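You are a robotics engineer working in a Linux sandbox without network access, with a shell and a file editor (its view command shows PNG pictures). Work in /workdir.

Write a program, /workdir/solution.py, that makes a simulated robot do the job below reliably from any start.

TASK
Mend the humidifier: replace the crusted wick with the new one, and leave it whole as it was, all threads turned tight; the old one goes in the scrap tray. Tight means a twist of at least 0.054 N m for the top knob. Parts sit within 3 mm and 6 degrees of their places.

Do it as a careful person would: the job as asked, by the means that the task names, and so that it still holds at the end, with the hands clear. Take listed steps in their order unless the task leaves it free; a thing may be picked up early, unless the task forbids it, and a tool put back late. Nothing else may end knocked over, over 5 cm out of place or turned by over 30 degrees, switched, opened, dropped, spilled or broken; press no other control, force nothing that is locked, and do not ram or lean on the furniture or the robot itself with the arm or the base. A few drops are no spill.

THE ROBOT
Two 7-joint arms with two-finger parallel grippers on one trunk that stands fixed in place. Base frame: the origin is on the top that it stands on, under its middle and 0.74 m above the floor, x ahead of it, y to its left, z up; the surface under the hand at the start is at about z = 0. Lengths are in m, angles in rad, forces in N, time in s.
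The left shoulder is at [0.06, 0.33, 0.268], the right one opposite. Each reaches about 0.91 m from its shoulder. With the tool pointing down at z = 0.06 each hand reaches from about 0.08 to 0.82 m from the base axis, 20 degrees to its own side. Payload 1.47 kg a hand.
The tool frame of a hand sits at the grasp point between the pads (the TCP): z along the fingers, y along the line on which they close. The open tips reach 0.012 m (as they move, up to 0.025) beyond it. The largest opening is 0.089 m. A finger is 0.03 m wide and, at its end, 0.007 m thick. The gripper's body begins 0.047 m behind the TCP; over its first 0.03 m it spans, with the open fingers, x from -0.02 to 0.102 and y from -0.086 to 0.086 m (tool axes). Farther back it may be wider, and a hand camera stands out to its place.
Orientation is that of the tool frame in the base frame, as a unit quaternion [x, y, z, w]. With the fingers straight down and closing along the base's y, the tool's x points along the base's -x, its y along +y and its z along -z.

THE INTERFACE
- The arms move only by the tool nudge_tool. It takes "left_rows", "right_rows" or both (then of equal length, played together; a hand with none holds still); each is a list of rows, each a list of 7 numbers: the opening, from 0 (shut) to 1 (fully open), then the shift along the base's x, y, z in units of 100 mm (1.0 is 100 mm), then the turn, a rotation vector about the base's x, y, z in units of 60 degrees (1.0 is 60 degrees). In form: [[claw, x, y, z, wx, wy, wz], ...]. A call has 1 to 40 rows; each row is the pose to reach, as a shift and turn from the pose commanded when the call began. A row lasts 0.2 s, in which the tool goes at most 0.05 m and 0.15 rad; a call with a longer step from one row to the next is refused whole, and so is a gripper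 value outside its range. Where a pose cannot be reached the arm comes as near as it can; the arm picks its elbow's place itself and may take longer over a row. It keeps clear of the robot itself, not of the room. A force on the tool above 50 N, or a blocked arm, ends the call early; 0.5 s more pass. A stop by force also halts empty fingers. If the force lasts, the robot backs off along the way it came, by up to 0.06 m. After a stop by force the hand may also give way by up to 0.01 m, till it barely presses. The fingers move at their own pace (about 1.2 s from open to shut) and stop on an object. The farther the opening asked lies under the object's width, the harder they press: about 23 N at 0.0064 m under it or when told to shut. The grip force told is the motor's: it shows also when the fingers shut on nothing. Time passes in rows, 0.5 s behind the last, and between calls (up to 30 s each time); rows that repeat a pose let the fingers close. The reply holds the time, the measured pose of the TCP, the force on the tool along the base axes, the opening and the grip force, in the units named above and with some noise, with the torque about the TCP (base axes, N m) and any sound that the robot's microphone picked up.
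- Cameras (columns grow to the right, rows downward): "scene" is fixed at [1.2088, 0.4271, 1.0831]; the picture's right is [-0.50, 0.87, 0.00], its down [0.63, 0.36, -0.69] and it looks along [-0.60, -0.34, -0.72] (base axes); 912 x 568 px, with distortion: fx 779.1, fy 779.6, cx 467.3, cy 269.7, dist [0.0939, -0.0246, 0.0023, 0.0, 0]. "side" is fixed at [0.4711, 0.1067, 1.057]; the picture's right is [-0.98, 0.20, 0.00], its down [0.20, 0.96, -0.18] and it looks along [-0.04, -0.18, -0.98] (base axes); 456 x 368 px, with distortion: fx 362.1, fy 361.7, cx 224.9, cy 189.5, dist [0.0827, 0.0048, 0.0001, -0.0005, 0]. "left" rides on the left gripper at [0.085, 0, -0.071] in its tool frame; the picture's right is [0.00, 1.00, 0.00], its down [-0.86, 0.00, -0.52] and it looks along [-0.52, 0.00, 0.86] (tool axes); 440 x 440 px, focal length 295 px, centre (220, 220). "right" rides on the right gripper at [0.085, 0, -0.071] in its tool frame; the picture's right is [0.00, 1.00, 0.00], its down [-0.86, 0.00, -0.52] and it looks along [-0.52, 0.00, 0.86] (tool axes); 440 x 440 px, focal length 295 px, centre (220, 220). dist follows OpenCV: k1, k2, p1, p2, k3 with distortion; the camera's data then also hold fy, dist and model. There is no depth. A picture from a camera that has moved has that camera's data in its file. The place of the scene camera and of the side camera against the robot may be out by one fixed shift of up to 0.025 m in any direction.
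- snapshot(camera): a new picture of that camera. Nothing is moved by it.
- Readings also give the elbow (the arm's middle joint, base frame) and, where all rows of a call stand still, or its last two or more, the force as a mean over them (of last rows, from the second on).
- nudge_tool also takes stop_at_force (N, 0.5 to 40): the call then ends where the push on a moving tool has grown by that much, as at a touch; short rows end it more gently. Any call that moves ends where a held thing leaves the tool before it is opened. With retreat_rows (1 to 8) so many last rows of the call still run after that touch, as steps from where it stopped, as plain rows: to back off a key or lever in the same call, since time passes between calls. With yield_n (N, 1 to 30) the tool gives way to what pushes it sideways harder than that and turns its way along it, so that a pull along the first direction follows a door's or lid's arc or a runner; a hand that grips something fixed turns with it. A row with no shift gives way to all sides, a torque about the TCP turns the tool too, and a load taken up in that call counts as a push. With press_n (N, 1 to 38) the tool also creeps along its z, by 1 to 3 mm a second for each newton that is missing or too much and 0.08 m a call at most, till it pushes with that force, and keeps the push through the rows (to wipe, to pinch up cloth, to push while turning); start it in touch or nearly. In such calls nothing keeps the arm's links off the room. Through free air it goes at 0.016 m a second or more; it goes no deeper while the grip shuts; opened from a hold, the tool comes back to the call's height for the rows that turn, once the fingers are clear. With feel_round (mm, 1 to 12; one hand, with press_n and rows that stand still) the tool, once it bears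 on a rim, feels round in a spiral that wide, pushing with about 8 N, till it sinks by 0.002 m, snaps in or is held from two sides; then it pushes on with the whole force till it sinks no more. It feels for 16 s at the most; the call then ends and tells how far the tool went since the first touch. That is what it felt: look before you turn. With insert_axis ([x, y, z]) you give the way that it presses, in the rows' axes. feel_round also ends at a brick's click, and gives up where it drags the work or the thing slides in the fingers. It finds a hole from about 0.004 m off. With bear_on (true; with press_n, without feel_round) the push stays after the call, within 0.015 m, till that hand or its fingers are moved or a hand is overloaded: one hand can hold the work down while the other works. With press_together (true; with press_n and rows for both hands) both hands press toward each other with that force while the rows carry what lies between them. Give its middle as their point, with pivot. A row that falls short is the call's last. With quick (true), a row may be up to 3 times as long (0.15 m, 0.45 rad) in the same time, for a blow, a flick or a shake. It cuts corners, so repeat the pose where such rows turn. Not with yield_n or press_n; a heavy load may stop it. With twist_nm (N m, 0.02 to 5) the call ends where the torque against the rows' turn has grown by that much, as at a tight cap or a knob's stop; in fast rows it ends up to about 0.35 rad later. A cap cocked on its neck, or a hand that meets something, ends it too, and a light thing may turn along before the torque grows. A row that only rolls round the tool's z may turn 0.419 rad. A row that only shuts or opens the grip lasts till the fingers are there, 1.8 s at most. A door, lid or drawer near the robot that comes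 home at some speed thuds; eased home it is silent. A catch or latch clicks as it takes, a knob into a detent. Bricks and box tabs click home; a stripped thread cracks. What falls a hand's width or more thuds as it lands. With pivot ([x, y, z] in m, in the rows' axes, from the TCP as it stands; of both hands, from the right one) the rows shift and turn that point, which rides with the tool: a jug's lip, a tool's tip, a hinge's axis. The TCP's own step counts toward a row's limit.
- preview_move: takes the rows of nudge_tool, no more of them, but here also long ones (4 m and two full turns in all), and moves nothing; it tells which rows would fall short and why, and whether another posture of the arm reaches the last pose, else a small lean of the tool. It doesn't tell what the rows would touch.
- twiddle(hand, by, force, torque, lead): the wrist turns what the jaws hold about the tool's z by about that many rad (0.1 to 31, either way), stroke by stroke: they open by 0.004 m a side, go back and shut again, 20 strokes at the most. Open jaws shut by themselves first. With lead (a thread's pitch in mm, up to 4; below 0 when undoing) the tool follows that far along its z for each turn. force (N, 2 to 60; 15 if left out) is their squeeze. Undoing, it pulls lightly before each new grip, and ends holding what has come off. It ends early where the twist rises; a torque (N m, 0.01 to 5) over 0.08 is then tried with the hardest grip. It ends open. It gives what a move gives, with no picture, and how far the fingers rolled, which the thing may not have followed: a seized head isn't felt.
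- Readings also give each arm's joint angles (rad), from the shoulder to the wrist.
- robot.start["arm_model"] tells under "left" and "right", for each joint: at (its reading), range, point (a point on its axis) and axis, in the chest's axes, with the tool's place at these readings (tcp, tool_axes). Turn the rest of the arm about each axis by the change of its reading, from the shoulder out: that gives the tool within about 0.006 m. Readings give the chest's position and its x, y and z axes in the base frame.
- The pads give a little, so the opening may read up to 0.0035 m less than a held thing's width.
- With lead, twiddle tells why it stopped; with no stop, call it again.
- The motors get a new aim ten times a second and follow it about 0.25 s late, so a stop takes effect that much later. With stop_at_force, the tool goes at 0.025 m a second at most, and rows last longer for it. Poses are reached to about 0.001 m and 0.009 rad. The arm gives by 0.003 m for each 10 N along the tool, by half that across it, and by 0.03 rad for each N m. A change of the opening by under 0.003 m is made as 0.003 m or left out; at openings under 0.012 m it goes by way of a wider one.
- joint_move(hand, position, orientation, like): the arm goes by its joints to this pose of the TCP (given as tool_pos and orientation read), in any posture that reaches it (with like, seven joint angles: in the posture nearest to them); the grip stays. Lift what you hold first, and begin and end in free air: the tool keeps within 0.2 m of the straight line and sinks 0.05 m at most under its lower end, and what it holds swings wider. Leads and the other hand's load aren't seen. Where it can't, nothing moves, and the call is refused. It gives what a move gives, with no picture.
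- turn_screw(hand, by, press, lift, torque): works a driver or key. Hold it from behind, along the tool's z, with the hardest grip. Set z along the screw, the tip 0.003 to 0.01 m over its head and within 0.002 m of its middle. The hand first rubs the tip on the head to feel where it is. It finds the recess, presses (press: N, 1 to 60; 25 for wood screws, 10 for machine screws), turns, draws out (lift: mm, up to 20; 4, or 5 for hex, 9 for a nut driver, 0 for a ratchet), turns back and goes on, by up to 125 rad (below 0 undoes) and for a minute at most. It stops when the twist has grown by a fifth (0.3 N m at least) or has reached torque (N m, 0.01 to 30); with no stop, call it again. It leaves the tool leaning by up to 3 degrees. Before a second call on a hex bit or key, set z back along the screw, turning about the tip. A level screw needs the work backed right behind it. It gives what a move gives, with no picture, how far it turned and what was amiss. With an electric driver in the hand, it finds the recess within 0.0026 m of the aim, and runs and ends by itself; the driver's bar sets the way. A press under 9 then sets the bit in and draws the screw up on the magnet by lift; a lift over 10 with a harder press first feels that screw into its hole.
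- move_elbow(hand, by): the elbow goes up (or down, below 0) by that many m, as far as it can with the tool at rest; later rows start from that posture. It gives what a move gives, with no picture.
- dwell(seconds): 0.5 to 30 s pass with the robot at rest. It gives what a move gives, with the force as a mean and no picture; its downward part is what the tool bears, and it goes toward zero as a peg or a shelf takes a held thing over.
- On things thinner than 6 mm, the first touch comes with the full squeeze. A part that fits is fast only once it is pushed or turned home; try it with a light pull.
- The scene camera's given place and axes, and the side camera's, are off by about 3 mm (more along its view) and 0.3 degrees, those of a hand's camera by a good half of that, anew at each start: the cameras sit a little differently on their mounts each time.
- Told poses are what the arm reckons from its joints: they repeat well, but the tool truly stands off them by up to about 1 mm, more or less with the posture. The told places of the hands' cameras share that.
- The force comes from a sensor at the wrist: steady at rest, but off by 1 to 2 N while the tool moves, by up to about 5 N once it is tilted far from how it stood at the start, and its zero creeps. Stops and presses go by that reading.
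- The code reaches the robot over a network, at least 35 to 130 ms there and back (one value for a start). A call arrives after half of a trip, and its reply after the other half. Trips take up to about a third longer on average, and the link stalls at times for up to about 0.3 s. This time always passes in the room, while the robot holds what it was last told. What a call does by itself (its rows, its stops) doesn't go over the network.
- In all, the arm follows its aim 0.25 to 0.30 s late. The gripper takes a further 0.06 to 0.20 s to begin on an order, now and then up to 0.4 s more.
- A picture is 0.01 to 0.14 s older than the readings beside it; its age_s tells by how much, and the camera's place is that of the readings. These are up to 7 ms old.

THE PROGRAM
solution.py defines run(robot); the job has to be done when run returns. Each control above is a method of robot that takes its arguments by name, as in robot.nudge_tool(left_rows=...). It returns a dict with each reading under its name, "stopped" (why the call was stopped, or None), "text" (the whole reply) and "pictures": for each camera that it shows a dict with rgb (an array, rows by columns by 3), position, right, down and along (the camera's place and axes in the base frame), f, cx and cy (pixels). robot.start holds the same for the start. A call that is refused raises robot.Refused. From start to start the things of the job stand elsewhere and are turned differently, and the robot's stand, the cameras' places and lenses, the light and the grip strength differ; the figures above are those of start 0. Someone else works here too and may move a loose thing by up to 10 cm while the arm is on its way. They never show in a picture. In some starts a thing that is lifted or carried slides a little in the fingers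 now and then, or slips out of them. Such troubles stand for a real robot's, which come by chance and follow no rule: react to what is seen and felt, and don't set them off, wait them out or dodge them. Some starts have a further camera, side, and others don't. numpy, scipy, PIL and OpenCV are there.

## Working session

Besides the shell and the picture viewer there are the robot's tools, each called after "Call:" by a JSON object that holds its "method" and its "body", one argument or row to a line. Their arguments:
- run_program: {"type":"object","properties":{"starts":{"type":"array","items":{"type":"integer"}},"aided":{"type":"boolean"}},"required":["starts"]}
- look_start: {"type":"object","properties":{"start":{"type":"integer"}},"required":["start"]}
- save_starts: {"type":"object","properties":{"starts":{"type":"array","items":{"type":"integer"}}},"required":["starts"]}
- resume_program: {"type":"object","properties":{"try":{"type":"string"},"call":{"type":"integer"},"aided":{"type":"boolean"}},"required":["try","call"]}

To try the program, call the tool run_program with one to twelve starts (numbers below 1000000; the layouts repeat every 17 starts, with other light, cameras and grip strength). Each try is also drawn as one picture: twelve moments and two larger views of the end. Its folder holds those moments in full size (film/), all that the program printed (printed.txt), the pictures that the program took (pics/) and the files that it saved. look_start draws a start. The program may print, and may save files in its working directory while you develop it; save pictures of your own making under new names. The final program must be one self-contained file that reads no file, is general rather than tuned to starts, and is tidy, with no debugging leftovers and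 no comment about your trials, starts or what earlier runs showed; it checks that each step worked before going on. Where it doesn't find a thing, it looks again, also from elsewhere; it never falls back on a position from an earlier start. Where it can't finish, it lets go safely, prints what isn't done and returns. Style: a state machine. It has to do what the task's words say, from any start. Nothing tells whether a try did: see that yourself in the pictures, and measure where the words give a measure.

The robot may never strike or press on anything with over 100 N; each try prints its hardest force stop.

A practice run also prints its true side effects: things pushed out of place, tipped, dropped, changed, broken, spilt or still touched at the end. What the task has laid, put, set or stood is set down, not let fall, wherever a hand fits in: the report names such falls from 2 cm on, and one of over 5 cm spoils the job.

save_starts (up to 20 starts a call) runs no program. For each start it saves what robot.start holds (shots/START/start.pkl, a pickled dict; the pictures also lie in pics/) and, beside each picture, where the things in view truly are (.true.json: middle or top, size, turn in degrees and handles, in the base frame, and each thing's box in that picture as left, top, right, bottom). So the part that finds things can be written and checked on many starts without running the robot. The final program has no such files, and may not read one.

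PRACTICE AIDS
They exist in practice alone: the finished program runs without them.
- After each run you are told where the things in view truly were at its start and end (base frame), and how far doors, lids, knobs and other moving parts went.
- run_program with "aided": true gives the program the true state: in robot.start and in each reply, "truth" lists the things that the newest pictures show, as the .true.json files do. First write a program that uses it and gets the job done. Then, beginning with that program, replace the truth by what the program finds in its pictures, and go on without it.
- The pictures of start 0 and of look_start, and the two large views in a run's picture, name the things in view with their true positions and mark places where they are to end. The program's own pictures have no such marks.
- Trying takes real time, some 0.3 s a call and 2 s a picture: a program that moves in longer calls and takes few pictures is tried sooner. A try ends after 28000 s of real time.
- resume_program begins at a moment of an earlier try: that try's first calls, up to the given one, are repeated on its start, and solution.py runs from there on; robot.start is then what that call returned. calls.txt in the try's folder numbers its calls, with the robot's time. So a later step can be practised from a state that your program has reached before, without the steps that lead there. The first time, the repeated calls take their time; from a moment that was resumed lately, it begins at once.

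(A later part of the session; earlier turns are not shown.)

Call:
{"method": "run_program", "body": {
  "starts": [18,19,21,27,28,29,30,31,32,33,34,35],
  "aided": true
}}

```text
start 18: the program ran to its end; ended at 587 s after 371 calls; force stops 0; side effects: none; picture: runs/015_start18/film.png
truly, at the start (base frame, m): humidifier water bowl middle [0.642, -0.007, 0.094], turned -146.0 degrees; new wick middle [0.381, -0.048, 0.039], turned -121.0 degrees; wick retainer middle [0.642, -0.007, 0.085], turned -146.0 degrees; fan cartridge middle [0.641, -0.007, 0.104], turned -146.0 degrees; humidifier housing middle [0.642, -0.007, 0.094], turned -146.0 degrees; air deflector middle [0.642, -0.007, 0.157], turned -146.0 degrees; top knob middle [0.642, -0.007, 0.176], turned -146.0 degrees; scrap top [0.424, 0.059, 0.013], turned -177.0 degrees; scrap tray middle [0.424, 0.059, 0.02], turned -177.0 degrees; humidifier leaflet middle [0.559, -0.338, 0.133], turned 179.0 degrees
truly, at the end (base frame, m): humidifier water bowl middle [0.642, -0.007, 0.094], turned -145.0 degrees; new wick middle [0.641, -0.006, 0.047], turned -101.0 degrees; wick retainer middle [0.642, -0.007, 0.085], turned -147.0 degrees; fan cartridge middle [0.641, -0.007, 0.104], turned -148.0 degrees; humidifier housing middle [0.642, -0.006, 0.094], turned -146.0 degrees; air deflector middle [0.642, -0.007, 0.157], turned -149.0 degrees; top knob middle [0.642, -0.007, 0.176], turned 59.0 degrees; crusted wick middle [0.416, 0.057, 0.043], turned -152.0 degrees; scrap top [0.424, 0.059, 0.013], turned -177.0 degrees; scrap tray middle [0.424, 0.059, 0.02], turned -177.0 degrees; humidifier project board middle [0.633, -0.015, 0.005], turned -177.0 degrees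; humidifier leaflet middle [0.559, -0.338, 0.133], turned 179.0 degrees
The humidifier has its new wick and is closed tight; the old wick is in the scrap tray.
END t 586.9 calls 371 cpu 20.161033861

start 19: the program ran to its end; ended at 536 s after 349 calls; force stops 0; side effects: none; picture: runs/015_start19/film.png
truly, at the start (base frame, m): humidifier water bowl middle [0.356, 0.006, 0.094], turned 14.0 degrees; new wick middle [0.622, 0.127, 0.039], turned 157.0 degrees; wick retainer middle [0.356, 0.006, 0.085], turned 14.0 degrees; fan cartridge middle [0.357, 0.006, 0.104], turned 14.0 degrees; humidifier housing middle [0.356, 0.006, 0.094], turned 14.0 degrees; air deflector middle [0.356, 0.006, 0.157], turned 14.0 degrees; top knob middle [0.356, 0.006, 0.176], turned 14.0 degrees; scrap top [0.604, -0.047, 0.013], turned -2.0 degrees; humidifier leaflet middle [0.407, 0.339, 0.133], turned -1.0 degrees; humidifier project board middle [0.402, 0.045, 0.005], turned -2.0 degrees; scrap tray middle [0.604, -0.047, 0.02], turned -2.0 degrees
truly, at the end (base frame, m): humidifier water bowl middle [0.356, 0.008, 0.094], turned 13.0 degrees; new wick middle [0.355, 0.008, 0.047], turned 167.0 degrees; wick retainer middle [0.356, 0.008, 0.085], turned 13.0 degrees; fan cartridge middle [0.356, 0.008, 0.104], turned 15.0 degrees; humidifier housing middle [0.356, 0.008, 0.094], turned 14.0 degrees; air deflector middle [0.356, 0.008, 0.157], turned 14.0 degrees; top knob middle [0.356, 0.008, 0.176], turned 58.0 degrees; crusted wick middle [0.602, -0.045, 0.043], turned -32.0 degrees; scrap top [0.604, -0.047, 0.013], turned -2.0 degrees; scrap tray middle [0.604, -0.047, 0.02], turned -2.0 degrees; humidifier leaflet middle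 [0.407, 0.339, 0.133], turned -1.0 degrees; humidifier project board middle [0.402, 0.045, 0.005], turned -2.0 degrees
The humidifier has its new wick and is closed tight; the old wick is in the scrap tray.
END t 535.8 calls 349 cpu 19.916614756

start 21: the program ran to its end; ended at 597 s after 374 calls; force stops 0; side effects: none; picture: runs/015_start21/film.png
truly, at the start (base frame, m): humidifier water bowl middle [0.621, -0.083, 0.094], turned 167.0 degrees; new wick middle [0.496, 0.05, 0.039], turned 94.0 degrees; wick retainer middle [0.621, -0.083, 0.085], turned 167.0 degrees; fan cartridge middle [0.62, -0.082, 0.104], turned 167.0 degrees; humidifier housing middle [0.621, -0.083, 0.094], turned 167.0 degrees; air deflector middle [0.621, -0.083, 0.157], turned 167.0 degrees; top knob middle [0.621, -0.083, 0.176], turned 167.0 degrees; scrap top [0.336, 0.082, 0.013], turned 180.0 degrees; scrap tray middle [0.336, 0.082, 0.02], turned 180.0 degrees; humidifier leaflet middle [0.581, -0.288, 0.133], turned 178.0 degrees; humidifier project board middle [0.541, -0.004, 0.005], turned 180.0 degrees
truly, at the end (base frame, m): humidifier water bowl middle [0.62, -0.084, 0.094], turned 168.0 degrees; new wick middle [0.619, -0.084, 0.047], turned 78.0 degrees; wick retainer middle [0.62, -0.083, 0.085], turned 170.0 degrees; fan cartridge middle [0.619, -0.083, 0.104], turned 172.0 degrees; humidifier housing middle [0.62, -0.083, 0.094], turned 168.0 degrees; air deflector middle [0.62, -0.084, 0.157], turned 168.0 degrees; top knob middle [0.62, -0.084, 0.176], turned 11.0 degrees; crusted wick middle [0.322, 0.081, 0.043], turned 163.0 degrees; scrap top [0.336, 0.082, 0.013], turned 180.0 degrees; scrap tray middle [0.336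, 0.082, 0.02], turned 180.0 degrees; humidifier project board middle [0.54, -0.004, 0.005], turned 180.0 degrees
The humidifier has its new wick and is closed tight; the old wick is in the scrap tray.
END t 596.5 calls 374 cpu 20.322324203

start 27: the program ran to its end; ended at 570 s after 353 calls; force stops 0; side effects: none; picture: runs/015_start27/film.png
truly, at the start (base frame, m): humidifier water bowl middle [0.366, 0.009, 0.094], turned 34.0 degrees; new wick middle [0.587, 0.118, 0.039], turned 81.0 degrees; wick retainer middle [0.366, 0.009, 0.085], turned 34.0 degrees; fan cartridge middle [0.367, 0.009, 0.104], turned 34.0 degrees; humidifier housing middle [0.366, 0.009, 0.094], turned 34.0 degrees; air deflector middle [0.366, 0.009, 0.157], turned 34.0 degrees; top knob middle [0.366, 0.009, 0.176], turned 34.0 degrees; scrap top [0.566, -0.029, 0.013], turned 0.0 degrees; humidifier leaflet middle [0.395, 0.345, 0.133], turned 1.0 degrees; humidifier project board middle [0.36, 0.055, 0.005], turned 0.0 degrees; scrap tray middle [0.566, -0.029, 0.02], turned 0.0 degrees
truly, at the end (base frame, m): humidifier water bowl middle [0.367, 0.009, 0.094], turned 34.0 degrees; new wick middle [0.366, 0.009, 0.047], turned 83.0 degrees; wick retainer middle [0.367, 0.009, 0.085], turned 34.0 degrees; fan cartridge middle [0.368, 0.009, 0.104], turned 34.0 degrees; humidifier housing middle [0.367, 0.009, 0.094], turned 34.0 degrees; air deflector middle [0.368, 0.009, 0.157], turned 35.0 degrees; top knob middle [0.367, 0.009, 0.176], turned 65.0 degrees; crusted wick middle [0.563, -0.025, 0.043], turned -25.0 degrees; scrap top [0.566, -0.029, 0.013], turned 0.0 degrees; scrap tray middle [0.566, -0.029, 0.02], turned 0.0 degrees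; humidifier leaflet middle [0.395, 0.345, 0.133], turned 1.0 degrees; humidifier project board middle [0.36, 0.055, 0.005], turned 0.0 degrees
The humidifier has its new wick and is closed tight; the old wick is in the scrap tray.
END t 569.2 calls 353 cpu 21.461177188

start 28: the program ran to its end; ended at 618 s after 411 calls; force stops 0; side effects: none; picture: runs/015_start28/film.png
truly, at the start (base frame, m): humidifier water bowl middle [0.68, -0.013, 0.094], turned 140.0 degrees; new wick middle [0.431, -0.084, 0.039], turned 26.0 degrees; wick retainer middle [0.68, -0.013, 0.085], turned 140.0 degrees; fan cartridge middle [0.679, -0.012, 0.104], turned 140.0 degrees; humidifier housing middle [0.68, -0.013, 0.094], turned 140.0 degrees; air deflector middle [0.68, -0.013, 0.157], turned 140.0 degrees; top knob middle [0.68, -0.013, 0.176], turned 140.0 degrees; scrap top [0.437, 0.052, 0.013], turned -174.0 degrees; scrap tray middle [0.437, 0.052, 0.02], turned -174.0 degrees; humidifier project board middle [0.65, -0.012, 0.005], turned -174.0 degrees
truly, at the end (base frame, m): humidifier water bowl middle [0.682, -0.015, 0.094], turned 139.0 degrees; new wick middle [0.681, -0.016, 0.047], turned 42.0 degrees; wick retainer middle [0.682, -0.015, 0.085], turned 140.0 degrees; fan cartridge middle [0.682, -0.015, 0.104], turned 132.0 degrees; humidifier housing middle [0.682, -0.015, 0.094], turned 140.0 degrees; air deflector middle [0.682, -0.015, 0.157], turned 139.0 degrees; top knob middle [0.682, -0.015, 0.176], turned -17.0 degrees; crusted wick middle [0.428, 0.051, 0.043], turned 139.0 degrees; scrap top [0.437, 0.052, 0.013], turned -174.0 degrees; scrap tray middle [0.437, 0.052, 0.02], turned -174.0 degrees;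 humidifier project board middle [0.65, -0.012, 0.005], turned -174.0 degrees
Setback: the fan has slipped from the fingers.
   ASTRAY truth fan {'centre': [0.584, 0.232, 0.012], 'tilt': 0, 'foot_top_z': [0.0, 0.024]} last [585.2 235.4   0. ]
Setback: the fingers missed the fan.
Setback: the fan is not in its place.
   ASTRAY truth fan {'centre': [0.612, 0.305, 0.012], 'tilt': 0, 'foot_top_z': [0.0, 0.024]} last [585.3 234.7   0. ]
The humidifier has its new wick and is closed tight; the old wick is in the scrap tray.
END t 617.4 calls 411 cpu 24.103416676

start 29: the program ran to its end; ended at 604 s after 373 calls; force stops 0; side effects: none; picture: runs/015_start29/film.png
truly, at the start (base frame, m): humidifier water bowl middle [0.603, -0.065, 0.094], turned -152.0 degrees; new wick middle [0.555, 0.065, 0.039], turned 109.0 degrees; fan cartridge middle [0.602, -0.065, 0.104], turned -152.0 degrees; humidifier housing middle [0.603, -0.065, 0.094], turned -152.0 degrees; air deflector middle [0.603, -0.065, 0.157], turned -152.0 degrees; top knob middle [0.603, -0.065, 0.176], turned -152.0 degrees; scrap top [0.39, 0.093, 0.013], turned -178.0 degrees; scrap tray middle [0.39, 0.093, 0.02], turned -178.0 degrees; humidifier leaflet middle [0.577, -0.286, 0.133], turned 177.0 degrees
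truly, at the end (base frame, m): humidifier water bowl middle [0.603, -0.065, 0.094], turned -153.0 degrees; new wick middle [0.604, -0.065, 0.047], turned 81.0 degrees; fan cartridge middle [0.602, -0.064, 0.104], turned -155.0 degrees; humidifier housing middle [0.603, -0.065, 0.094], turned -153.0 degrees; air deflector middle [0.603, -0.065, 0.157], turned -154.0 degrees; top knob middle [0.603, -0.065, 0.176], turned 51.0 degrees; crusted wick middle [0.386, 0.091, 0.043], turned -155.0 degrees; scrap top [0.39, 0.092, 0.013], turned -178.0 degrees; scrap tray middle [0.39, 0.092, 0.02], turned -178.0 degrees; humidifier project board middle [0.598, 0.016, 0.005], turned -178.0 degrees
The humidifier has its new wick and is closed tight; the old wick is in the scrap tray.
END t 603.9 calls 373 cpu 21.002742356

start 30: the program ran to its end; ended at 611 s after 380 calls; force stops 0; side effects: none; picture: runs/015_start30/film.png
truly, at the start (base frame, m): humidifier water bowl middle [0.439, -0.094, 0.094], turned 147.0 degrees; new wick middle [0.315, -0.048, 0.039], turned 3.0 degrees; wick retainer middle [0.439, -0.094, 0.085], turned 147.0 degrees; fan cartridge middle [0.439, -0.094, 0.104], turned 147.0 degrees; humidifier housing middle [0.439, -0.094, 0.094], turned 147.0 degrees; air deflector middle [0.439, -0.094, 0.157], turned 147.0 degrees; top knob middle [0.439, -0.094, 0.176], turned 147.0 degrees; scrap top [0.285, 0.094, 0.013], turned 173.0 degrees; scrap tray middle [0.285, 0.094, 0.02], turned 173.0 degrees; humidifier project board middle [0.478, -0.015, 0.005], turned 173.0 degrees; humidifier leaflet middle [0.544, -0.336, 0.133], turned -177.0 degrees
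truly, at the end (base frame, m): humidifier water bowl middle [0.445, -0.098, 0.094], turned 141.0 degrees; new wick middle [0.445, -0.098, 0.047], turned 4.0 degrees; fan cartridge middle [0.445, -0.098, 0.104], turned 142.0 degrees; humidifier housing middle [0.445, -0.098, 0.094], turned 143.0 degrees; air deflector middle [0.445, -0.098, 0.157], turned 140.0 degrees; top knob middle [0.445, -0.098, 0.176], turned 20.0 degrees; crusted wick middle [0.282, 0.094, 0.043], turned 141.0 degrees; scrap top [0.285, 0.093, 0.013], turned 173.0 degrees; scrap tray middle [0.285, 0.093, 0.02], turned 173.0 degrees; humidifier project board middle [0.479, -0.015, 0.005], turned 173.0 degrees; humidifier leaflet middle [0.544, -0.336, 0.133], turned -177.0 degrees
Setback: the housing has slipped from the fingers.
   ASTRAY truth housing {'centre': [0.446, 0.279, 0.055], 'tilt': 0, 'foot_top_z': [0.0, 0.11]} last [435.5 234.7   0. ]
Setback: the housing has slipped from the fingers.
   ASTRAY truth housing {'centre': [0.452, 0.268, 0.055], 'tilt': 0, 'foot_top_z': [0.0, 0.11]} last [446.9 278.6   0. ]
The humidifier has its new wick and is closed tight; the old wick is in the scrap tray.
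END t 610.9 calls 380 cpu 22.277655251

start 31: the program ran to its end; ended at 586 s after 389 calls; force stops 0; side effects: none; picture: runs/015_start31/film.png
truly, at the start (base frame, m): humidifier water bowl middle [0.536, 0.024, 0.094], turned 167.0 degrees; new wick middle [0.428, 0.047, 0.039], turned -8.0 degrees; fan cartridge middle [0.535, 0.024, 0.104], turned 167.0 degrees; fan spacer middle [0.536, 0.024, 0.124], turned 167.0 degrees; humidifier housing middle [0.536, 0.024, 0.094], turned 167.0 degrees; air deflector middle [0.536, 0.024, 0.157], turned 167.0 degrees; top knob middle [0.536, 0.024, 0.176], turned 167.0 degrees; scrap top [0.382, 0.149, 0.013], turned 173.0 degrees; scrap tray middle [0.382, 0.149, 0.02], turned 173.0 degrees; humidifier leaflet middle [0.533, -0.29, 0.133], turned -180.0 degrees; humidifier project board middle [0.575, 0.04, 0.005], turned 173.0 degrees
truly, at the end (base frame, m): humidifier water bowl middle [0.537, 0.024, 0.094], turned 167.0 degrees; new wick middle [0.537, 0.024, 0.047], turned -3.0 degrees; fan cartridge middle [0.537, 0.024, 0.104], turned 171.0 degrees; fan spacer middle [0.538, 0.024, 0.124], turned 168.0 degrees; humidifier housing middle [0.538, 0.024, 0.094], turned 177.0 degrees; air deflector middle [0.538, 0.024, 0.157], turned 168.0 degrees; top knob middle [0.537, 0.024, 0.176], turned 45.0 degrees; crusted wick middle [0.376, 0.149, 0.043], turned 157.0 degrees; scrap top [0.382, 0.148, 0.013], turned 173.0 degrees; scrap tray middle [0.382, 0.148, 0.02], turned 173.0 degrees; humidifier project board middle [0.576, 0.04, 0.005], turned 173.0 degrees; humidifier leaflet middle [0.533, -0.29, 0.133], turned -180.0 degrees
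The humidifier has its new wick and is closed tight; the old wick is in the scrap tray.
END t 585.9 calls 389 cpu 21.270947755

start 32: the program ran to its end; ended at 610 s after 373 calls; force stops 0; side effects: none; picture: runs/015_start32/film.png
truly, at the start (base frame, m): humidifier water bowl middle [0.614, -0.089, 0.094], turned -150.0 degrees; new wick middle [0.461, -0.137, 0.039], turned -1.0 degrees; wick retainer middle [0.614, -0.089, 0.085], turned -150.0 degrees; fan cartridge middle [0.614, -0.089, 0.104], turned -150.0 degrees; humidifier housing middle [0.614, -0.089, 0.094], turned -150.0 degrees; air deflector middle [0.614, -0.089, 0.157], turned -150.0 degrees; top knob middle [0.614, -0.089, 0.176], turned -150.0 degrees; scrap top [0.386, 0.066, 0.013], turned 179.0 degrees; scrap tray middle [0.386, 0.066, 0.02], turned 179.0 degrees; humidifier leaflet middle [0.607, -0.311, 0.133], turned 179.0 degrees; humidifier project board middle [0.589, -0.023, 0.005], turned 179.0 degrees
truly, at the end (base frame, m): humidifier water bowl middle [0.617, -0.089, 0.094], turned -151.0 degrees; new wick middle [0.618, -0.089, 0.047], turned 11.0 degrees; wick retainer middle [0.617, -0.089, 0.085], turned -152.0 degrees; fan cartridge middle [0.617, -0.089, 0.104], turned -151.0 degrees; humidifier housing middle [0.617, -0.089, 0.094], turned -151.0 degrees; air deflector middle [0.617, -0.089, 0.157], turned -152.0 degrees; top knob middle [0.617, -0.089, 0.176], turned 43.0 degrees; crusted wick middle [0.384, 0.065, 0.043], turned -141.0 degrees; scrap top [0.386, 0.066, 0.013], turned 179.0 degrees; scrap tray middle [0.386, 0.066, 0.02], turned 179.0 degrees; humidifier project board middle [0.589, -0.023, 0.005], turned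 179.0 degrees
The humidifier has its new wick and is closed tight; the old wick is in the scrap tray.
END t 609.2 calls 373 cpu 23.240826883

start 33: the program ran to its end; ended at 577 s after 363 calls; force stops 0; side effects: none; picture: runs/015_start33/film.png
truly, at the start (base frame, m): humidifier water bowl middle [0.528, -0.018, 0.094], turned -167.0 degrees; new wick middle [0.389, -0.131, 0.039], turned 80.0 degrees; fan cartridge middle [0.528, -0.018, 0.104], turned -167.0 degrees; humidifier housing middle [0.528, -0.018, 0.094], turned -167.0 degrees; air deflector middle [0.528, -0.018, 0.157], turned -167.0 degrees; top knob middle [0.528, -0.018, 0.176], turned -167.0 degrees; scrap top [0.375, 0.079, 0.013], turned 174.0 degrees; scrap tray middle [0.375, 0.079, 0.02], turned 174.0 degrees; humidifier leaflet middle [0.585, -0.337, 0.133], turned 178.0 degrees
truly, at the end (base frame, m): humidifier water bowl middle [0.531, -0.018, 0.094], turned -167.0 degrees; new wick middle [0.53, -0.018, 0.047], turned 96.0 degrees; fan cartridge middle [0.53, -0.018, 0.104], turned -166.0 degrees; humidifier housing middle [0.531, -0.018, 0.094], turned -167.0 degrees; air deflector middle [0.531, -0.018, 0.157], turned -167.0 degrees; top knob middle [0.531, -0.018, 0.176], turned 56.0 degrees; crusted wick middle [0.371, 0.08, 0.043], turned -169.0 degrees; scrap top [0.375, 0.079, 0.013], turned 174.0 degrees; scrap tray middle [0.375, 0.079, 0.02], turned 174.0 degrees; humidifier project board middle [0.571, -0.025, 0.005], turned 174.0 degrees; humidifier leaflet middle [0.585, -0.337, 0.133], turned 178.0 degrees
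The humidifier has its new wick and is closed tight; the old wick is in the scrap tray.
END t 576.7 calls 363 cpu 22.301656374

start 34: the program ran to its end; ended at 599 s after 389 calls; force stops 0; side effects: none; picture: runs/015_start34/film.png
truly, at the start (base frame, m): humidifier water bowl middle [0.479, 0.002, 0.094], turned 177.0 degrees; new wick middle [0.264, -0.163, 0.039], turned 168.0 degrees; wick retainer middle [0.479, 0.002, 0.085], turned 177.0 degrees; fan cartridge middle [0.479, 0.002, 0.104], turned 177.0 degrees; humidifier housing middle [0.479, 0.002, 0.094], turned 177.0 degrees; air deflector middle [0.479, 0.002, 0.157], turned 177.0 degrees; top knob middle [0.479, 0.002, 0.176], turned 177.0 degrees; scrap top [0.283, 0.055, 0.013], turned -180.0 degrees; scrap tray middle [0.283, 0.055, 0.02], turned -180.0 degrees; humidifier project board middle [0.488, -0.029, 0.005], turned -180.0 degrees
truly, at the end (base frame, m): humidifier water bowl middle [0.481, 0.001, 0.094], turned 177.0 degrees; new wick middle [0.48, 0.001, 0.047], turned -163.0 degrees; fan cartridge middle [0.481, 0.001, 0.104], turned 176.0 degrees; humidifier housing middle [0.482, 0.001, 0.094], turned 177.0 degrees; air deflector middle [0.481, 0.001, 0.157], turned 176.0 degrees; top knob middle [0.481, 0.001, 0.176], turned 109.0 degrees; crusted wick middle [0.273, 0.057, 0.043], turned 164.0 degrees; scrap top [0.283, 0.054, 0.013], turned -180.0 degrees; scrap tray middle [0.283, 0.054, 0.02], turned -180.0 degrees; humidifier project board middle [0.489, -0.03, 0.005], turned -180.0 degrees
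Setback: the fingers missed the knob.
Setback: the knob is not in its place.
   ASTRAY truth knob {'centre': [0.701, -0.022, 0.018], 'tilt': 0, 'foot_top_z': [0.009, 0.028]} last [660.3  55.2   9. ]
Setback: the knob can't go on the rod as it is held.
The humidifier has its new wick and is closed tight; the old wick is in the scrap tray.
END t 598.9 calls 389 cpu 20.032457826

start 35: the program ran to its end; ended at 341 s after 208 calls; force stops 0; side effects: none; picture: runs/015_start35/film.png
truly, at the start (base frame, m): humidifier water bowl middle [0.642, -0.006, 0.094], turned -145.0 degrees; new wick middle [0.381, -0.048, 0.039], turned -121.0 degrees; wick retainer middle [0.642, -0.006, 0.085], turned -145.0 degrees; fan cartridge middle [0.641, -0.007, 0.104], turned -145.0 degrees; humidifier housing middle [0.642, -0.006, 0.094], turned -145.0 degrees; air deflector middle [0.642, -0.006, 0.157], turned -145.0 degrees; top knob middle [0.642, -0.006, 0.176], turned -145.0 degrees; scrap top [0.424, 0.059, 0.013], turned -177.0 degrees; scrap tray middle [0.424, 0.059, 0.02], turned -177.0 degrees; humidifier leaflet middle [0.559, -0.338, 0.133], turned 179.0 degrees
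truly, at the end (base frame, m): humidifier water bowl middle [0.621, 0.001, 0.094], turned -146.0 degrees; new wick middle [0.622, 0.001, 0.047], turned -98.0 degrees; wick retainer middle [0.786, -0.107, 0.017], turned -150.0 degrees; fan cartridge middle [0.63, 0.203, 0.012], turned -117.0 degrees; fan spacer middle [0.675, 0.114, 0.017], turned -146.0 degrees; humidifier housing middle [0.45, 0.234, 0.055], turned -130.0 degrees; air deflector middle [0.735, 0.279, 0.009], turned -120.0 degrees; top knob middle [0.464, -0.066, 0.018], turned 136.0 degrees; crusted wick middle [0.413, 0.057, 0.043], turned -156.0 degrees; scrap top [0.424, 0.059, 0.013], turned -177.0 degrees; humidifier project board middle [0.633, -0.015, 0.005], turned -177.0 degrees; scrap tray middle [0.424, 0.059, 0.02], turned -177.0 degrees; humidifier leaflet middle [0.559, -0.338, 0.133], turned 179.0 degrees
Setback: the fingers missed the retainer.
Setback: the retainer is not in its place.
   ASTRAY truth retainer {'centre': [0.786, -0.107, 0.017], 'tilt': 0, 'foot_top_z': [0.009, 0.024]} last [ 704.4 -110.8    9. ]
The job is not done, as the hand can't get at the retainer.
 - not mounted: retainer, fan, spacer, housing, deflector, knob
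 - the knob is not tight
 - the humidifier is not back in its place
END t 340.5 calls 208 cpu 12.253550197
```

```bash
cd /workdir; cat exp/show.sh; grep -n "==\|Setback\|PREVIEW" runs/015_start35/log.txt | cut -c1-150; tail -45 runs/015_start35/log.txt | cut -c1-220
```

```text
#!/bin/bash
# show.sh run from_call to_call : compact log
awk -v a=$2 -v b=$3 '{ if ($1 ~ /^[0-9]+$/) c=$1; if (c>=a && c<=b) print }' /workdir/runs/$1/log.txt | grep -v "search<" | sed -e 's/STOP:stopped in row \([0-9]*\) ([a-z]* hand): /STOP\1 /; s/the force on the tool changed.*\[/F [/; s/the torque grew.*\[/T [/; s/   */ /g; s/\[ /[/g; s/find<//; s/measure_hold<look/mh/; s/ttilt 0 //' | cut -c1-${4:-170}
1:== survey call 0 t0 cpu1 held=None stack=-1
13:== bring_closer call 5 t5 cpu2 held=None stack=7
21:== calibrate call 13 t21 cpu3 held=None stack=7
32:== unscrew call 22 t31 cpu3 held=None stack=7
96:== park call 75 t136 cpu4 held=knob stack=6
103:== take_off call 81 t145 cpu5 held=None stack=6
111:== park call 88 t155 cpu5 held=deflector stack=5
118:== take_off call 94 t166 cpu6 held=None stack=5
126:== park call 101 t179 cpu7 held=housing stack=4
133:== take_off call 107 t190 cpu7 held=None stack=4
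143:== park call 116 t202 cpu7 held=spacer stack=3
150:== take_off call 122 t211 cpu8 held=None stack=3
160:== park call 131 t225 cpu9 held=fan stack=2
167:== take_off call 137 t236 cpu10 held=None stack=2
177:== park call 146 t250 cpu10 held=retainer stack=1
184:== take_off call 152 t260 cpu10 held=None stack=1
194:== scrap call 161 t275 cpu11 held=old wick stack=0
204:== fetch call 169 t287 cpu11 held=None stack=0
213:== mount call 178 t300 cpu11 held=new wick stack=0
233:== fetch call 191 t321 cpu12 held=None stack=1
241:Setback: the fingers missed the retainer.
242:== fetch call 199 t332 cpu12 held=None stack=1
245:Setback: the retainer is not in its place.
246:== recover call 202 t335 cpu12 held=None stack=1
253:== fetch call 207 t339 cpu12 held=None stack=1
      sight_held p181 new wick [590.5  -5.4 211. ] d[-0.5 -0.5  0.3] lean 28.8 e0.79 c0.61 ERR [3.4 1.2] z 14.0 ttilt 26 [measure_hold<look<find_base]
      see p181 new wick [590.5  -5.4 211. ] d[-0.5 -0.5  0.3] lean 28.8 e0.80 c0.61 ERR [3.4 1.2] z 14.0 ttilt 26 [measure_hold<look<find_base]
      see p181 humidifier [624.    2.1   8.9] d[-0.  -0.6 -0.1] lean 0.0 e0.89 c0.58 ERR [1.8 0.1] z -0.1 ttilt 0 [find<find_base<mount]
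   182 t305.1 l n4 p[553.9 -16.1 263.8] miss[-0.1 -0.2  0.4] az15 sw50 ti43 F[ 0.6 -1.4  0.7] Tz0.16 o52.5  [aim_at_rod<mount]
      sight_held p183 new wick [566.6 -13.2 197.4] d[ 0.9  0.5 -0. ] lean 0.2 e0.83 c0.19 ERR [5.6 1.9] z 0.4 ttilt 3 [measure_hold<look<find_base]
      see p183 new wick [566.6 -13.2 197.4] d[ 0.4  0.  -0. ] lean 0.2 e0.83 c0.19 ERR [5.6 1.9] z 0.4 ttilt 3 [measure_hold<look<find_base]
      see p183 humidifier [624.4   2.4   9. ] d[ 0.6  0.3 -0. ] lean 0.1 e0.92 c0.42 ERR [2.3 0.6] z -0.0 ttilt 0 [find<find_base<aim_at_rod]
   184 t306.6 l n2 p[611.3  -0.3 263.6] miss[-0.3  0.2  0.2] az15 sw46 ti43 F[ 0.4 -1.3  0.5] Tz0.13 o52.5  [aim_at_rod<mount]
      sight_held p185 new wick [623.4   2.6 197.1] d[-0.3 -0.1 -0. ] lean 0.4 e0.86 c0.25 ERR [4.5 1.7] z 0.1 ttilt 3 [measure_hold<look<find_base]
      see p185 new wick [623.3   2.6 197.1] d[ 0. -0. -0.] lean 0.4 e0.88 c0.24 ERR [4.5 1.7] z 0.1 ttilt 3 [measure_hold<look<find_base]
      see p185 humidifier [624.1   2.4   9.2] d[-0.2 -0.2  0.2] lean 0.1 e0.95 c0.32 ERR [1.9 0.5] z 0.2 ttilt 0 [find<find_base<aim_at_rod]
   186 t307.7 l n1 p[611.   -0.7 248.7] miss[-0.5 -0.2  0.3] az15 sw46 ti43 F[ 0.5 -1.3  0.7] Tz0.13 o52.5  [settle<enter_rod]
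   187 t308.6 l n1 p[611.   -0.6 248.6] miss[-0.9 -0.3  0.2] az15 sw46 ti43 F[ 0.4 -1.3  0.8] Tz0.13 o52.5  [settle<enter_rod]
   188 t310.7 l n7 p[611.5  -0.4 235.8] miss[-0.4 -0.1  0.4] az15 sw46 ti43 F[ 0.4 -1.1  1.1] Tz0.12 o52.5 stop_ [enter_rod<mount]
   189 t318.6 l n21 p[612.2  -0.1  83.5] miss[ 0.9  0.3 12.1] az15 sw46 ti44 F[2.7 0.  2.3] Tz0.15 o52.5 stop_ STOP:stopped in row 18 (left hand): the force on the tool changed by as much as was asked; the commanded pose
   190 t320.7 l n5 p[610.8  -0.8 133.8] miss[-0.5 -0.4  0.3] az15 sw46 ti43 F[ 0.7 -1.5  1.1] Tz0.16 o68.3  [let_go<mount]
      see p191 humidifier [622.4   2.2   9.1] d[-1.5 -0.3  0.1] lean 0.0 e0.93 c0.15 ERR [1.4 1.3] z 0.1 ttilt 0 [find<find_base<mount]
      see p191 new wick [623.4   2.2  17.1] d[ 1.  -0.1  0.1] lean 0.3 e0.77 c0.27 ERR [1.6 1.2] z 0.1 ttilt 0 [mount<run<run]
== fetch call 191 t321 cpu12 held=None stack=1
   193 t323.6 l n8 p[654.5 -83.2 217.4] miss[-0.5  0.7 -0.1] az11 sw45 ti14 F[0.4 0.  0.7] Tz0.00 o68.3  [travel<take]
      see p194 retainer [ 704.3 -111.     8.4] d[-0.2 -0.2 -0.6] lean 0.0 e0.78 c0.67 ERR [2.3 1. ] z -0.6 ttilt 0 [find<find_lying<take]
   195 t326.3 l n9 p[ 695.5 -113.2   92.2] miss[-0.3 -0.6 -0.1] az11 sw46 ti40 F[ 0.5 -1.2  1.1] Tz0.12 o37.3  [take<take]
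      see p196 retainer [ 704.4 -110.8    9. ] d[0.2 0.2 0. ] lean 0.1 e0.88 c0.43 ERR [2.4 1.2] z 0.0 ttilt 0 [find<find_lying<take]
   197 t329.1 l n5 p[ 695.8 -112.6   42.8] miss[-0.2 -0.2  0.5] az11 sw46 ti40 F[ 0.7 -1.4  0.8] Tz0.14 o37.3 stop_ [take<take]
   198 t330.4 l n1 p[ 695.7 -112.5   42.6] miss[-0.3 -0.1  0.3] az11 sw46 ti40 F[ 0.6 -1.4  0.7] Tz0.14 o13.2  [grip<grip]
   199 t331.7 l n1 p[ 695.7 -112.5   42.5] miss[-0.3 -0.1  0.2] az11 sw46 ti40 F[ 0.5 -1.3  0.7] Tz0.13 o37.3  [grip<grip]
Setback: the fingers missed the retainer.
== fetch call 199 t332 cpu12 held=None stack=1
   201 t335.1 l n12 p[654.2 -84.3 222.9] miss[-0.8 -0.5  0.3] az11 sw46 ti15 F[ 0.5 -0.1  0.8] Tz0.01 o37.3  [travel<take]
      see p202 retainer [ 704.4 -110.8    9. ] d[0. 0. 0.] lean 0.0 e0.00 c0.01 ERR [-81.6  -3.8] z 0.0 ttilt 0 [find_lying<take<take]
Setback: the retainer is not in its place.
== recover call 202 t335 cpu12 held=None stack=1
   ASTRAY truth retainer {'centre': [0.786, -0.107, 0.017], 'tilt': 0, 'foot_top_z': [0.009, 0.024]} last [ 704.4 -110.8    9. ]
   205 t338.0 l n1 p[654.2 -84.3 223.1] miss[-0.8 -0.5  0.5] az11 sw46 ti15 F[ 0.3 -0.3  0.5] Tz0.01 o37.3  [recover<run]
   206 t339.2 l n2 p[613.6 -48.7 252.6] miss[-0.  -0.   1.5] az11 sw45 ti0 F[0.4 0.5 0.8] Tz0.00 o37.3  [travel<look_from]
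      search p207 retainer [ 788.6 -106.5    8.8] d[84.2  4.3 -0.2] lean 0.0 e0.97 c0.78 ERR [2.6 0.5] z -0.2 ttilt 0 [find_astray<recover<run]
      see p207 retainer [628.4   6.   58.8] d[  6.    3.7 -18.2] lean 3.9 e0.73 c0.01 ERR [-157.2  113.3] z 49.8 ttilt 0 [find_astray<recover<run]
      see p207 retainer [ 788.7 -106.6    8.5] d[ 0.1 -0.1 -0.3] lean 1.1 e0.95 c0.78 ERR [2.8 0.4] z -0.5 ttilt 0 [find_astray<recover<run]
== fetch call 207 t339 cpu12 held=None stack=1
The job is not done, as the hand can't get at the retainer.
   208 t340.5 l n2 p[596.8 -37.9 299.3] miss[-0.3 -0.5 -1.8] az11 sw45 ti0 F[0.1 0.4 0.2] Tz-0.01 o37.3  [travel<let_go_safely]
 - not mounted: retainer, fan, spacer, housing, deflector, knob
 - the knob is not tight
 - the humidifier is not back in its place
END t 340.5 calls 208 cpu 12.253550197
```

View /workdir/runs/015_start35/film.png

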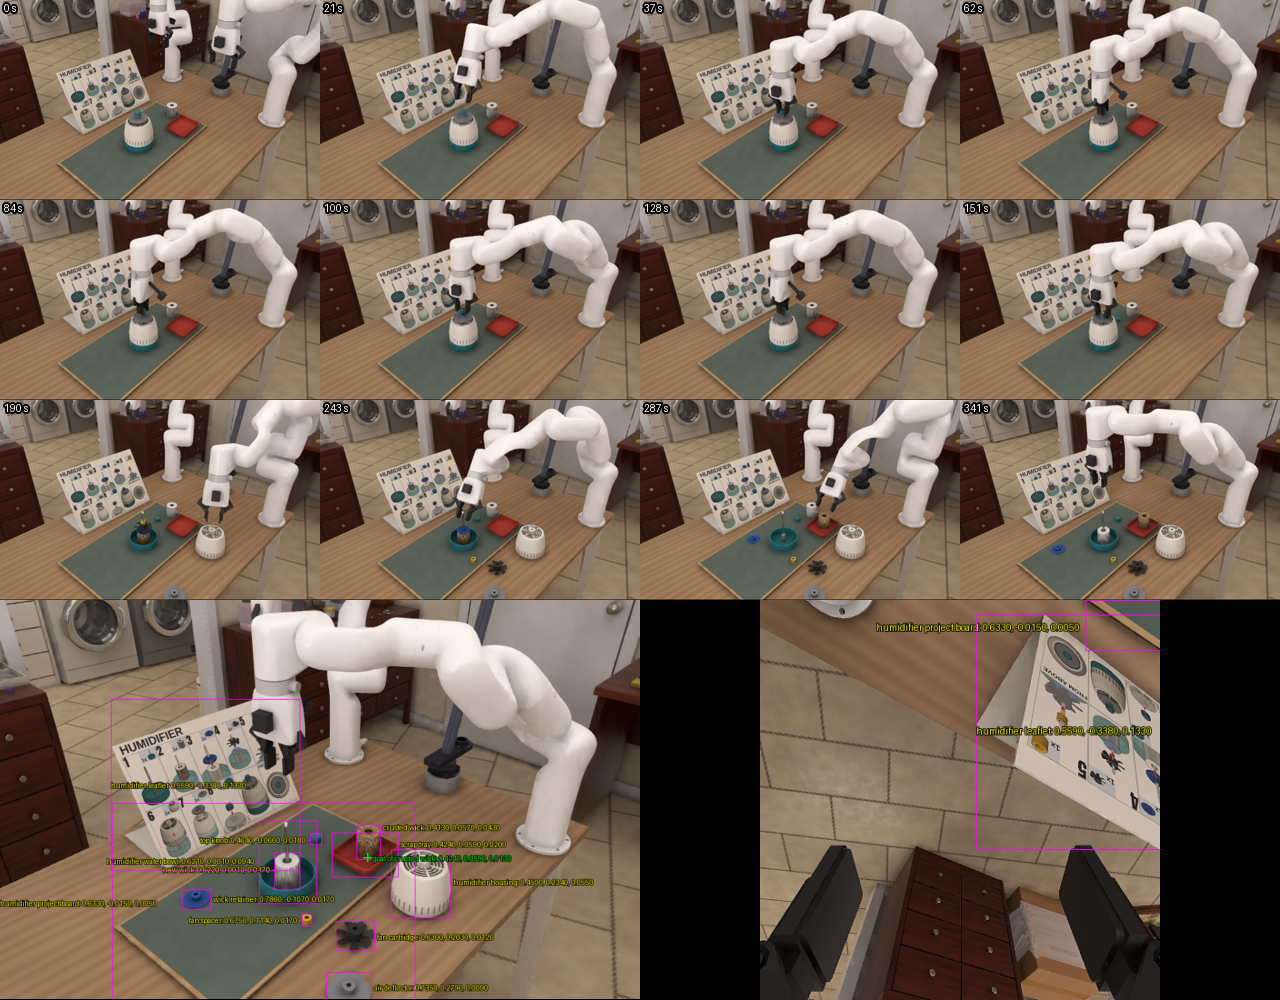

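```bash
cd /workdir; grep -n "Setback" runs/015_start34/log.txt runs/015_start30/log.txt runs/015_start28/log.txt; grep "^==" runs/015_start30/log.txt | tr '\n' ';' | sed 's/== //g; s/cpu[0-9]* //g; s/call //g'; echo; awk '/^Setback: the fingers missed the knob/{f=1} f{print; n++} n>62{exit}' runs/015_start34/log.txt | sed -e 's/STOP:stopped in row \([0-9]*\) ([a-z]* hand): /STOP\1 /; s/the force on the tool changed.*\[/F [/; s/   */ /g' | cut -c1-170
```

```text
runs/015_start34/log.txt:377:Setback: the fingers missed the knob.
runs/015_start34/log.txt:381:Setback: the knob is not in its place.
runs/015_start34/log.txt:400:Setback: the knob can't go on the rod as it is held.
runs/015_start30/log.txt:319:Setback: the housing has slipped from the fingers.
runs/015_start30/log.txt:335:Setback: the housing has slipped from the fingers.
runs/015_start28/log.txt:274:Setback: the fan has slipped from the fingers.
runs/015_start28/log.txt:290:Setback: the fingers missed the fan.
runs/015_start28/log.txt:294:Setback: the fan is not in its place.
survey 0 t0 held=None stack=-1;calibrate 5 t6 held=None stack=7;unscrew 14 t20 held=None stack=7;park 66 t121 held=knob stack=6;take_off 72 t131 held=None stack=6;park 79 t140 held=deflector stack=5;take_off 85 t151 held=None stack=5;park 92 t162 held=housing stack=4;take_off 98 t173 held=None stack=4;park 107 t185 held=spacer stack=3;take_off 113 t195 held=None stack=3;park 122 t209 held=fan stack=2;take_off 128 t220 held=None stack=2;park 137 t233 held=retainer stack=1;take_off 143 t242 held=None stack=1;scrap 152 t256 held=old wick stack=0;fetch 160 t268 held=None stack=0;mount 169 t282 held=new wick stack=0;fetch 182 t301 held=None stack=1;mount 191 t315 held=retainer stack=1;fetch 203 t332 held=None stack=2;mount 212 t346 held=fan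 stack=2;fetch 227 t368 held=None stack=3;mount 236 t381 held=spacer stack=3;fetch 246 t394 held=None stack=4;recover 254 t407 held=None stack=4;fetch 259 t411 held=None stack=4;recover 267 t422 held=None stack=4;fetch 272 t426 held=None stack=4;mount 281 t438 held=housing stack=4;fetch 293 t457 held=None stack=5;mount 302 t471 held=deflector stack=5;fetch 313 t484 held=None stack=6;mount 322 t496 held=knob stack=6;start_knob 324 t498 held=knob stack=6;screw 332 t514 held=knob stack=7;inspect 376 t608 held=None stack=7;
Setback: the fingers missed the knob.
== fetch call 298 t444 cpu17 held=None stack=6
 300 t446.6 l n9 p[660.1 55.1 220.8] miss[-0.2 -0.1 0.3] az47 sw72 ti0 F[-0.1 0.1 0.5] Tz0.01 o43.6 [travel<take]
 see p301 knob [660.3 55.2 9. ] d[0. 0. 0.] lean 0.0 e0.00 c0.01 ERR [-40.7 77.2] z 0.0 ttilt 0 [find_lying<take<take]
Setback: the knob is not in its place.
== recover call 301 t447 cpu17 held=None stack=6
 ASTRAY truth knob {'centre': [0.701, -0.022, 0.018], 'tilt': 0, 'foot_top_z': [0.009, 0.028]} last [660.3 55.2 9. ]
 304 t449.3 l n1 p[660. 55.1 220.3] miss[-0.3 -0.1 -0.2] az47 sw72 ti0 F[-0.1 0.4 0.6] Tz0.01 o43.6 [recover<run]
 305 t450.8 l n4 p[660.3 54.9 251.2] miss[ 0. -0.3 0.7] az20 sw45 ti0 F[-0.1 0.1 0.2] Tz0.00 o43.6 [travel<look_from]
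 search p306 knob [702.1 -21.8 8.8] d[ 41.9 -77. -0.2] lean 0.0 e0.88 c0.75 ERR [1.1 0.2] z -0.2 ttilt 0 [find_astray<recover<run]
 see p306 knob [481.2 1.6 167. ] d[0. 0. 0.] lean 0.0 e0.00 c0.00 ERR [-219.8 23.6] z 158.0 ttilt 0 [find_astray<recover<run]
 see p306 knob [702.2 -21.9 8.4] d[ 0.1 -0.2 -0.4] lean 0.5 e0.88 c0.75 ERR [1.2 0.1] z -0.6 ttilt 0 [find_astray<recover<run]
== fetch call 306 t451 cpu17 held=None stack=6
 308 t453.1 l n3 p[699. -22.9 223.6] miss[0.5 0.1 1.6] az16 sw45 ti14 F[-0.4 0.2 0.6] Tz-0.01 o43.6 [travel<take]
 see p309 knob [702.9 -21.7 8.8] d[ 0.6 0.2 -0.2] lean 0.4 e0.84 c0.73 ERR [1.8 0.3] z -0.2 ttilt 0 [find_lying<take<take]
 310 t455.9 l n6 p[698.7 -22.4 89.4] miss[-0.4 0.4 -1.5] az16 sw45 ti20 F[-0.9 0.1 1. ] Tz0.00 o43.6 [take<take]
 see p311 knob [702.2 -22. 9.2] d[-0.7 -0.3 0.2] lean 0.4 e0.93 c0.62 ERR [ 1.1 -0. ] z 0.2 ttilt 0 [find_lying<take<take]
 312 t458.6 l n4 p[697.9 -23.2 41.5] miss[-0.5 -0.1 0.6] az16 sw45 ti20 F[-0.7 0.1 0.7] Tz-0.01 o43.6 stop_ [take<take]
 313 t460.7 l n1 p[697.8 -23.2 41.5] miss[-0.6 -0.1 0.6] az16 sw45 ti20 F[-0.7 0.1 0.8] Tz0.00 o27.6 [grip<grip]
 314 t463.9 l n13 p[698.1 -23.3 229.6] miss[-0.3 -0.2 0.1] az16 sw45 ti20 F[-0.6 0.1 0.2] Tz-0.01 o27.6 [lift<fetch]
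 sight_held p315 knob [703.5 -21.8 196.6] d[ 1. 0.2 -0.5] lean 0.6 e0.98 c0.49 ERR [1.4 0.2] z -0.4 ttilt 0 [measure_hold<lift<fetch]
 see p315 knob [702.5 -22.2 197. ] d[ 0.1 -0.2 -0.1] lean 0.2 e0.89 c0.49 ERR [ 0.5 -0.2] z 0.0 ttilt 0 [measure_hold<lift<fetch]
== mount call 315 t464 cpu18 held=knob stack=6
Setback: the knob can't go on the rod as it is held.
== park call 316 t464 cpu18 held=knob stack=6
 318 t468.5 l n17 p[369.8 -79.7 91.6] miss[-0.8 -0.4 0. ] az-7 sw46 ti20 F[-0.6 0.9 1. ] Tz-0.03 o27.2 [set_down<park]
 sight_held p319 knob [374.6 -80.1 58.7] d[ 0.4 0.1 -0.3] lean 0.7 e0.98 c0.32 ERR [ 1.5 -1.2] z -0.3 ttilt 1 [measure_hold<look<set_down]
 see p319 knob [373.8 -80. 59. ] d[-0.3 -0. -0. ] lean 0.4 e0.97 c0.33 ERR [ 0.8 -1.1] z 0.0 ttilt 1 [measure_hold<look<set_down]
 320 t472.5 l n14 p[370.7 -80.1 41.3] miss[-0.3 -0.7 11.7] az-7 sw46 ti20 F[-0.5 0.5 1.4] Tz-0.01 o27.2 stop_ STOP11 F [lower_onto<set_down]
 321 t474.5 l n5 p[370.8 -79.2 91.6] miss[-0.2 0.2 0.3] az-7 sw45 ti20 F[-0.1 0.9 1.2] Tz-0.03 o43.6 [let_go<set_down]
 see p322 knob [374. -80.1 9. ] d[-0.9 0.6 -0. ] lean 0.0 e0.92 c0.72 ERR [ 1. -1.1] z -0.0 ttilt 0 [find<find_lying<set_down]
== fetch call 322 t474 cpu18 held=None stack=6
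 324 t477.4 l n9 p[373. -80.3 221.3] miss[-1. -0.2 0.8] az-7 sw45 ti0 F[-0.2 -0.2 0.3] Tz0.01 o43.6 [travel<take]
 see p325 knob [373.9 -79.7 9. ] d[-0.1 0.3 -0. ] lean 0.0 e0.78 c0.81 ERR [ 0.9 -0.7] z -0.0 ttilt 0 [find<find_lying<take]
 326 t479.3 l n6 p[373.3 -80.5 87.5] miss[-0.6 -0.8 0.2] az-7 sw45 ti0 F[-0.3 0. 0.4] Tz0.01 o43.6 [take<take]
 see p327 knob [374.1 -80.1 9. ] d[ 0.2 -0.4 -0. ] lean 0.0 e0.92 c0.77 ERR [ 1.1 -1.1] z -0.0 ttilt 0 [find<find_lying<take]
 328 t482.2 l n5 p[373.9 -80.1 36.9] miss[-0.2 0. -0.4] az-7 sw45 ti0 F[-0.2 0.3 0. ] Tz0.01 o43.6 stop_ [take<take]
 329 t483.6 l n1 p[374. -80.1 37.1] miss[-0.1 0. -0.2] az-7 sw45 ti0 F[-0.2 0.1 0.3] Tz0.01 o27.2 [grip<grip]
 330 t487.1 l n13 p[373.7 -80. 225.5] miss[-0.4 0.1 0.4] az-7 sw45 ti0 F[0.1 0.1 0.2] Tz0.01 o27.2 [lift<fetch]
 sight_held p331 knob [374.5 -80.2 196.3] d[ 0.7 -0.2 -1.1] lean 0.6 e0.80 c0.50 ERR [ 1.4 -0.1] z -0.7 ttilt 0 [measure_hold<lift<fetch]
 see p331 knob [373.3 -80. 197.4] d[-0.5 -0.1 -0. ] lean 0.1 e0.69 c0.49 ERR [ 0.3 -0. ] z 0.4 ttilt 0 [measure_hold<lift<fetch]
== mount call 331 t487 cpu18 held=knob stack=6
 333 t489.2 l n5 p[481.1 1.9 225.3] miss[-0.5 0.2 0.1] az7 sw45 ti0 F[0.1 0.2 0.2] Tz0.03 o27.2 [travel<mount]
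== start_knob call 333 t489 cpu18 held=knob stack=6
 334 t492.3 l n12 p[481.2 1.6 225.5] miss[-0.4 -0.1 0.3] az-84 sw314 ti0 F[0. 0.1 0.1] Tz0.00 o27.2 [roll<start_knob]
 335 t493.2 l n1 p[481.1 1.7 225.2] miss[-0.2 0.6 0.1] az-84 sw314 ti0 F[ 0.1 -0.3 0.2] Tz0.01 o27.2 [aim_at_rod<start_knob]
 sight_held p336 knob [481.1 1.1 196.1] d[ 0.1 -0.9 -1. ] lean 0.1 e0.90 c0.59 ERR [ 0.1 -0.9] z 0.1 ttilt 0 [measure_hold<look<find_base]
 see p336 knob [481. 2. 197.1] d[-0.2 0.5 -0. ] lean 0.2 e0.80 c0.58 ERR [0. 0.] z 1.1 ttilt 0 [measure_hold<look<find_base]
 see p336 humidifier [481.4 2.1 9.2] d[0.2 0.5 0.2] lean 0.2 e0.86 c0.32 ERR [ 1. -0.3] z 0.2 ttilt 0 [find<find_base<aim_at_rod]
 337 t494.2 l n1 p[480.3 1.3 210.1] miss[-0.8 -0. -0. ] az-84 sw315 ti0 F[0.1 0.4 0. ] Tz0.00 o27.2 [settle<start_knob]
 338 t495.1 l n1 p[481.7 1.4 209.8] miss[-0.3 0. -0.3] az-84 sw314 ti0 F[-0.2 0.4 0.3] Tz0.01 o27.2 [settle<start_knob]
 339 t497.0 l n9 p[481.4 1.6 205.1] miss[-0.6 0.2 7. ] az-84 sw314 ti0 F[-0.3 0.2 0.7] Tz0.02 o27.2 stop_ STOP6 F [start_knob<run]
 340 t504.4 l n34 p[481.2 1.4 201.7] miss[-0.7 -1.2 -3.4] az6 sw44 ti0 F[-2.2 0. 5.6] Tz0.02 o27.2 press [roll<start_knob]
 sight_held p341 knob [481.4 1.4 173.1] d[ 0.5 0.2 -0.5] lean 0.2 e0.86 c0.46 ERR [ 1.4 -0.6] z 0.1 ttilt 0 [measure_hold<look<start_knob]
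 see p341 knob [480.9 1.3 173.6] d[-0.5 -0.1 -0. ] lean 0.2 e0.84 c0.47 ERR [ 0.9 -0.6] z 0.6 ttilt 0 [measure_hold<look<start_knob]
== screw call 341 t504 cpu19 held=knob stack=7
 342 t508.5 l n13 p[481.4 2.2 199.2] miss[-0.5 -0.4 -2.5] az-84 sw314 ti1 F[-0.1 0. 0.2] Tz0.01 o36.4 [roll<grip_knob]
 see p343 humidifier [481.7 1.2 8.8] d[ 0.6 -0.5 -0.2] lean 0.1 e0.80 c0.39 ERR [ 1.4 -0.8] z -0.2 ttilt 0 [find<find_base<see_knob]
 see p343 knob [481.1 1.2 173.2] d[-0.2 -0. -0.4] lean 0.0 e0.83 c0.72 ERR [ 1.1 -0.8] z 0.2 ttilt 0 [see_knob<grip_knob<screw]
 344 t509.5 l n1 p[480.6 1. 200.9] miss[-0.8 -0.2 -0.6] az-84 sw314 ti0 F[-0.1 0.4 0.4] Tz0.01 o36.4 [grip_knob<screw]
 345 t510.8 l n1 p[480.9 0.9 200.9] miss[-0.5 -0.3 -0.6] az-84 sw314 ti0 F[0.9 0. 0.3] Tz0.02 o27.2 [grip<grip]
 346 t514.2 l n12 p[481.4 1.5 200.1] miss[ 0. 0.3 -0.4] az5 sw43 ti0 F[-0.2 1.6 5.7] Tz0.03 o27.2 press,twist [roll<stroke]
 347 t518.2 l n13 p[481.1 1.4 197.2] miss[-0.3 0.2 -3.3] az-85 sw313 ti0 F[-0.1 0. 0.5] Tz0.02 o36.4 [roll<grip_knob]
```

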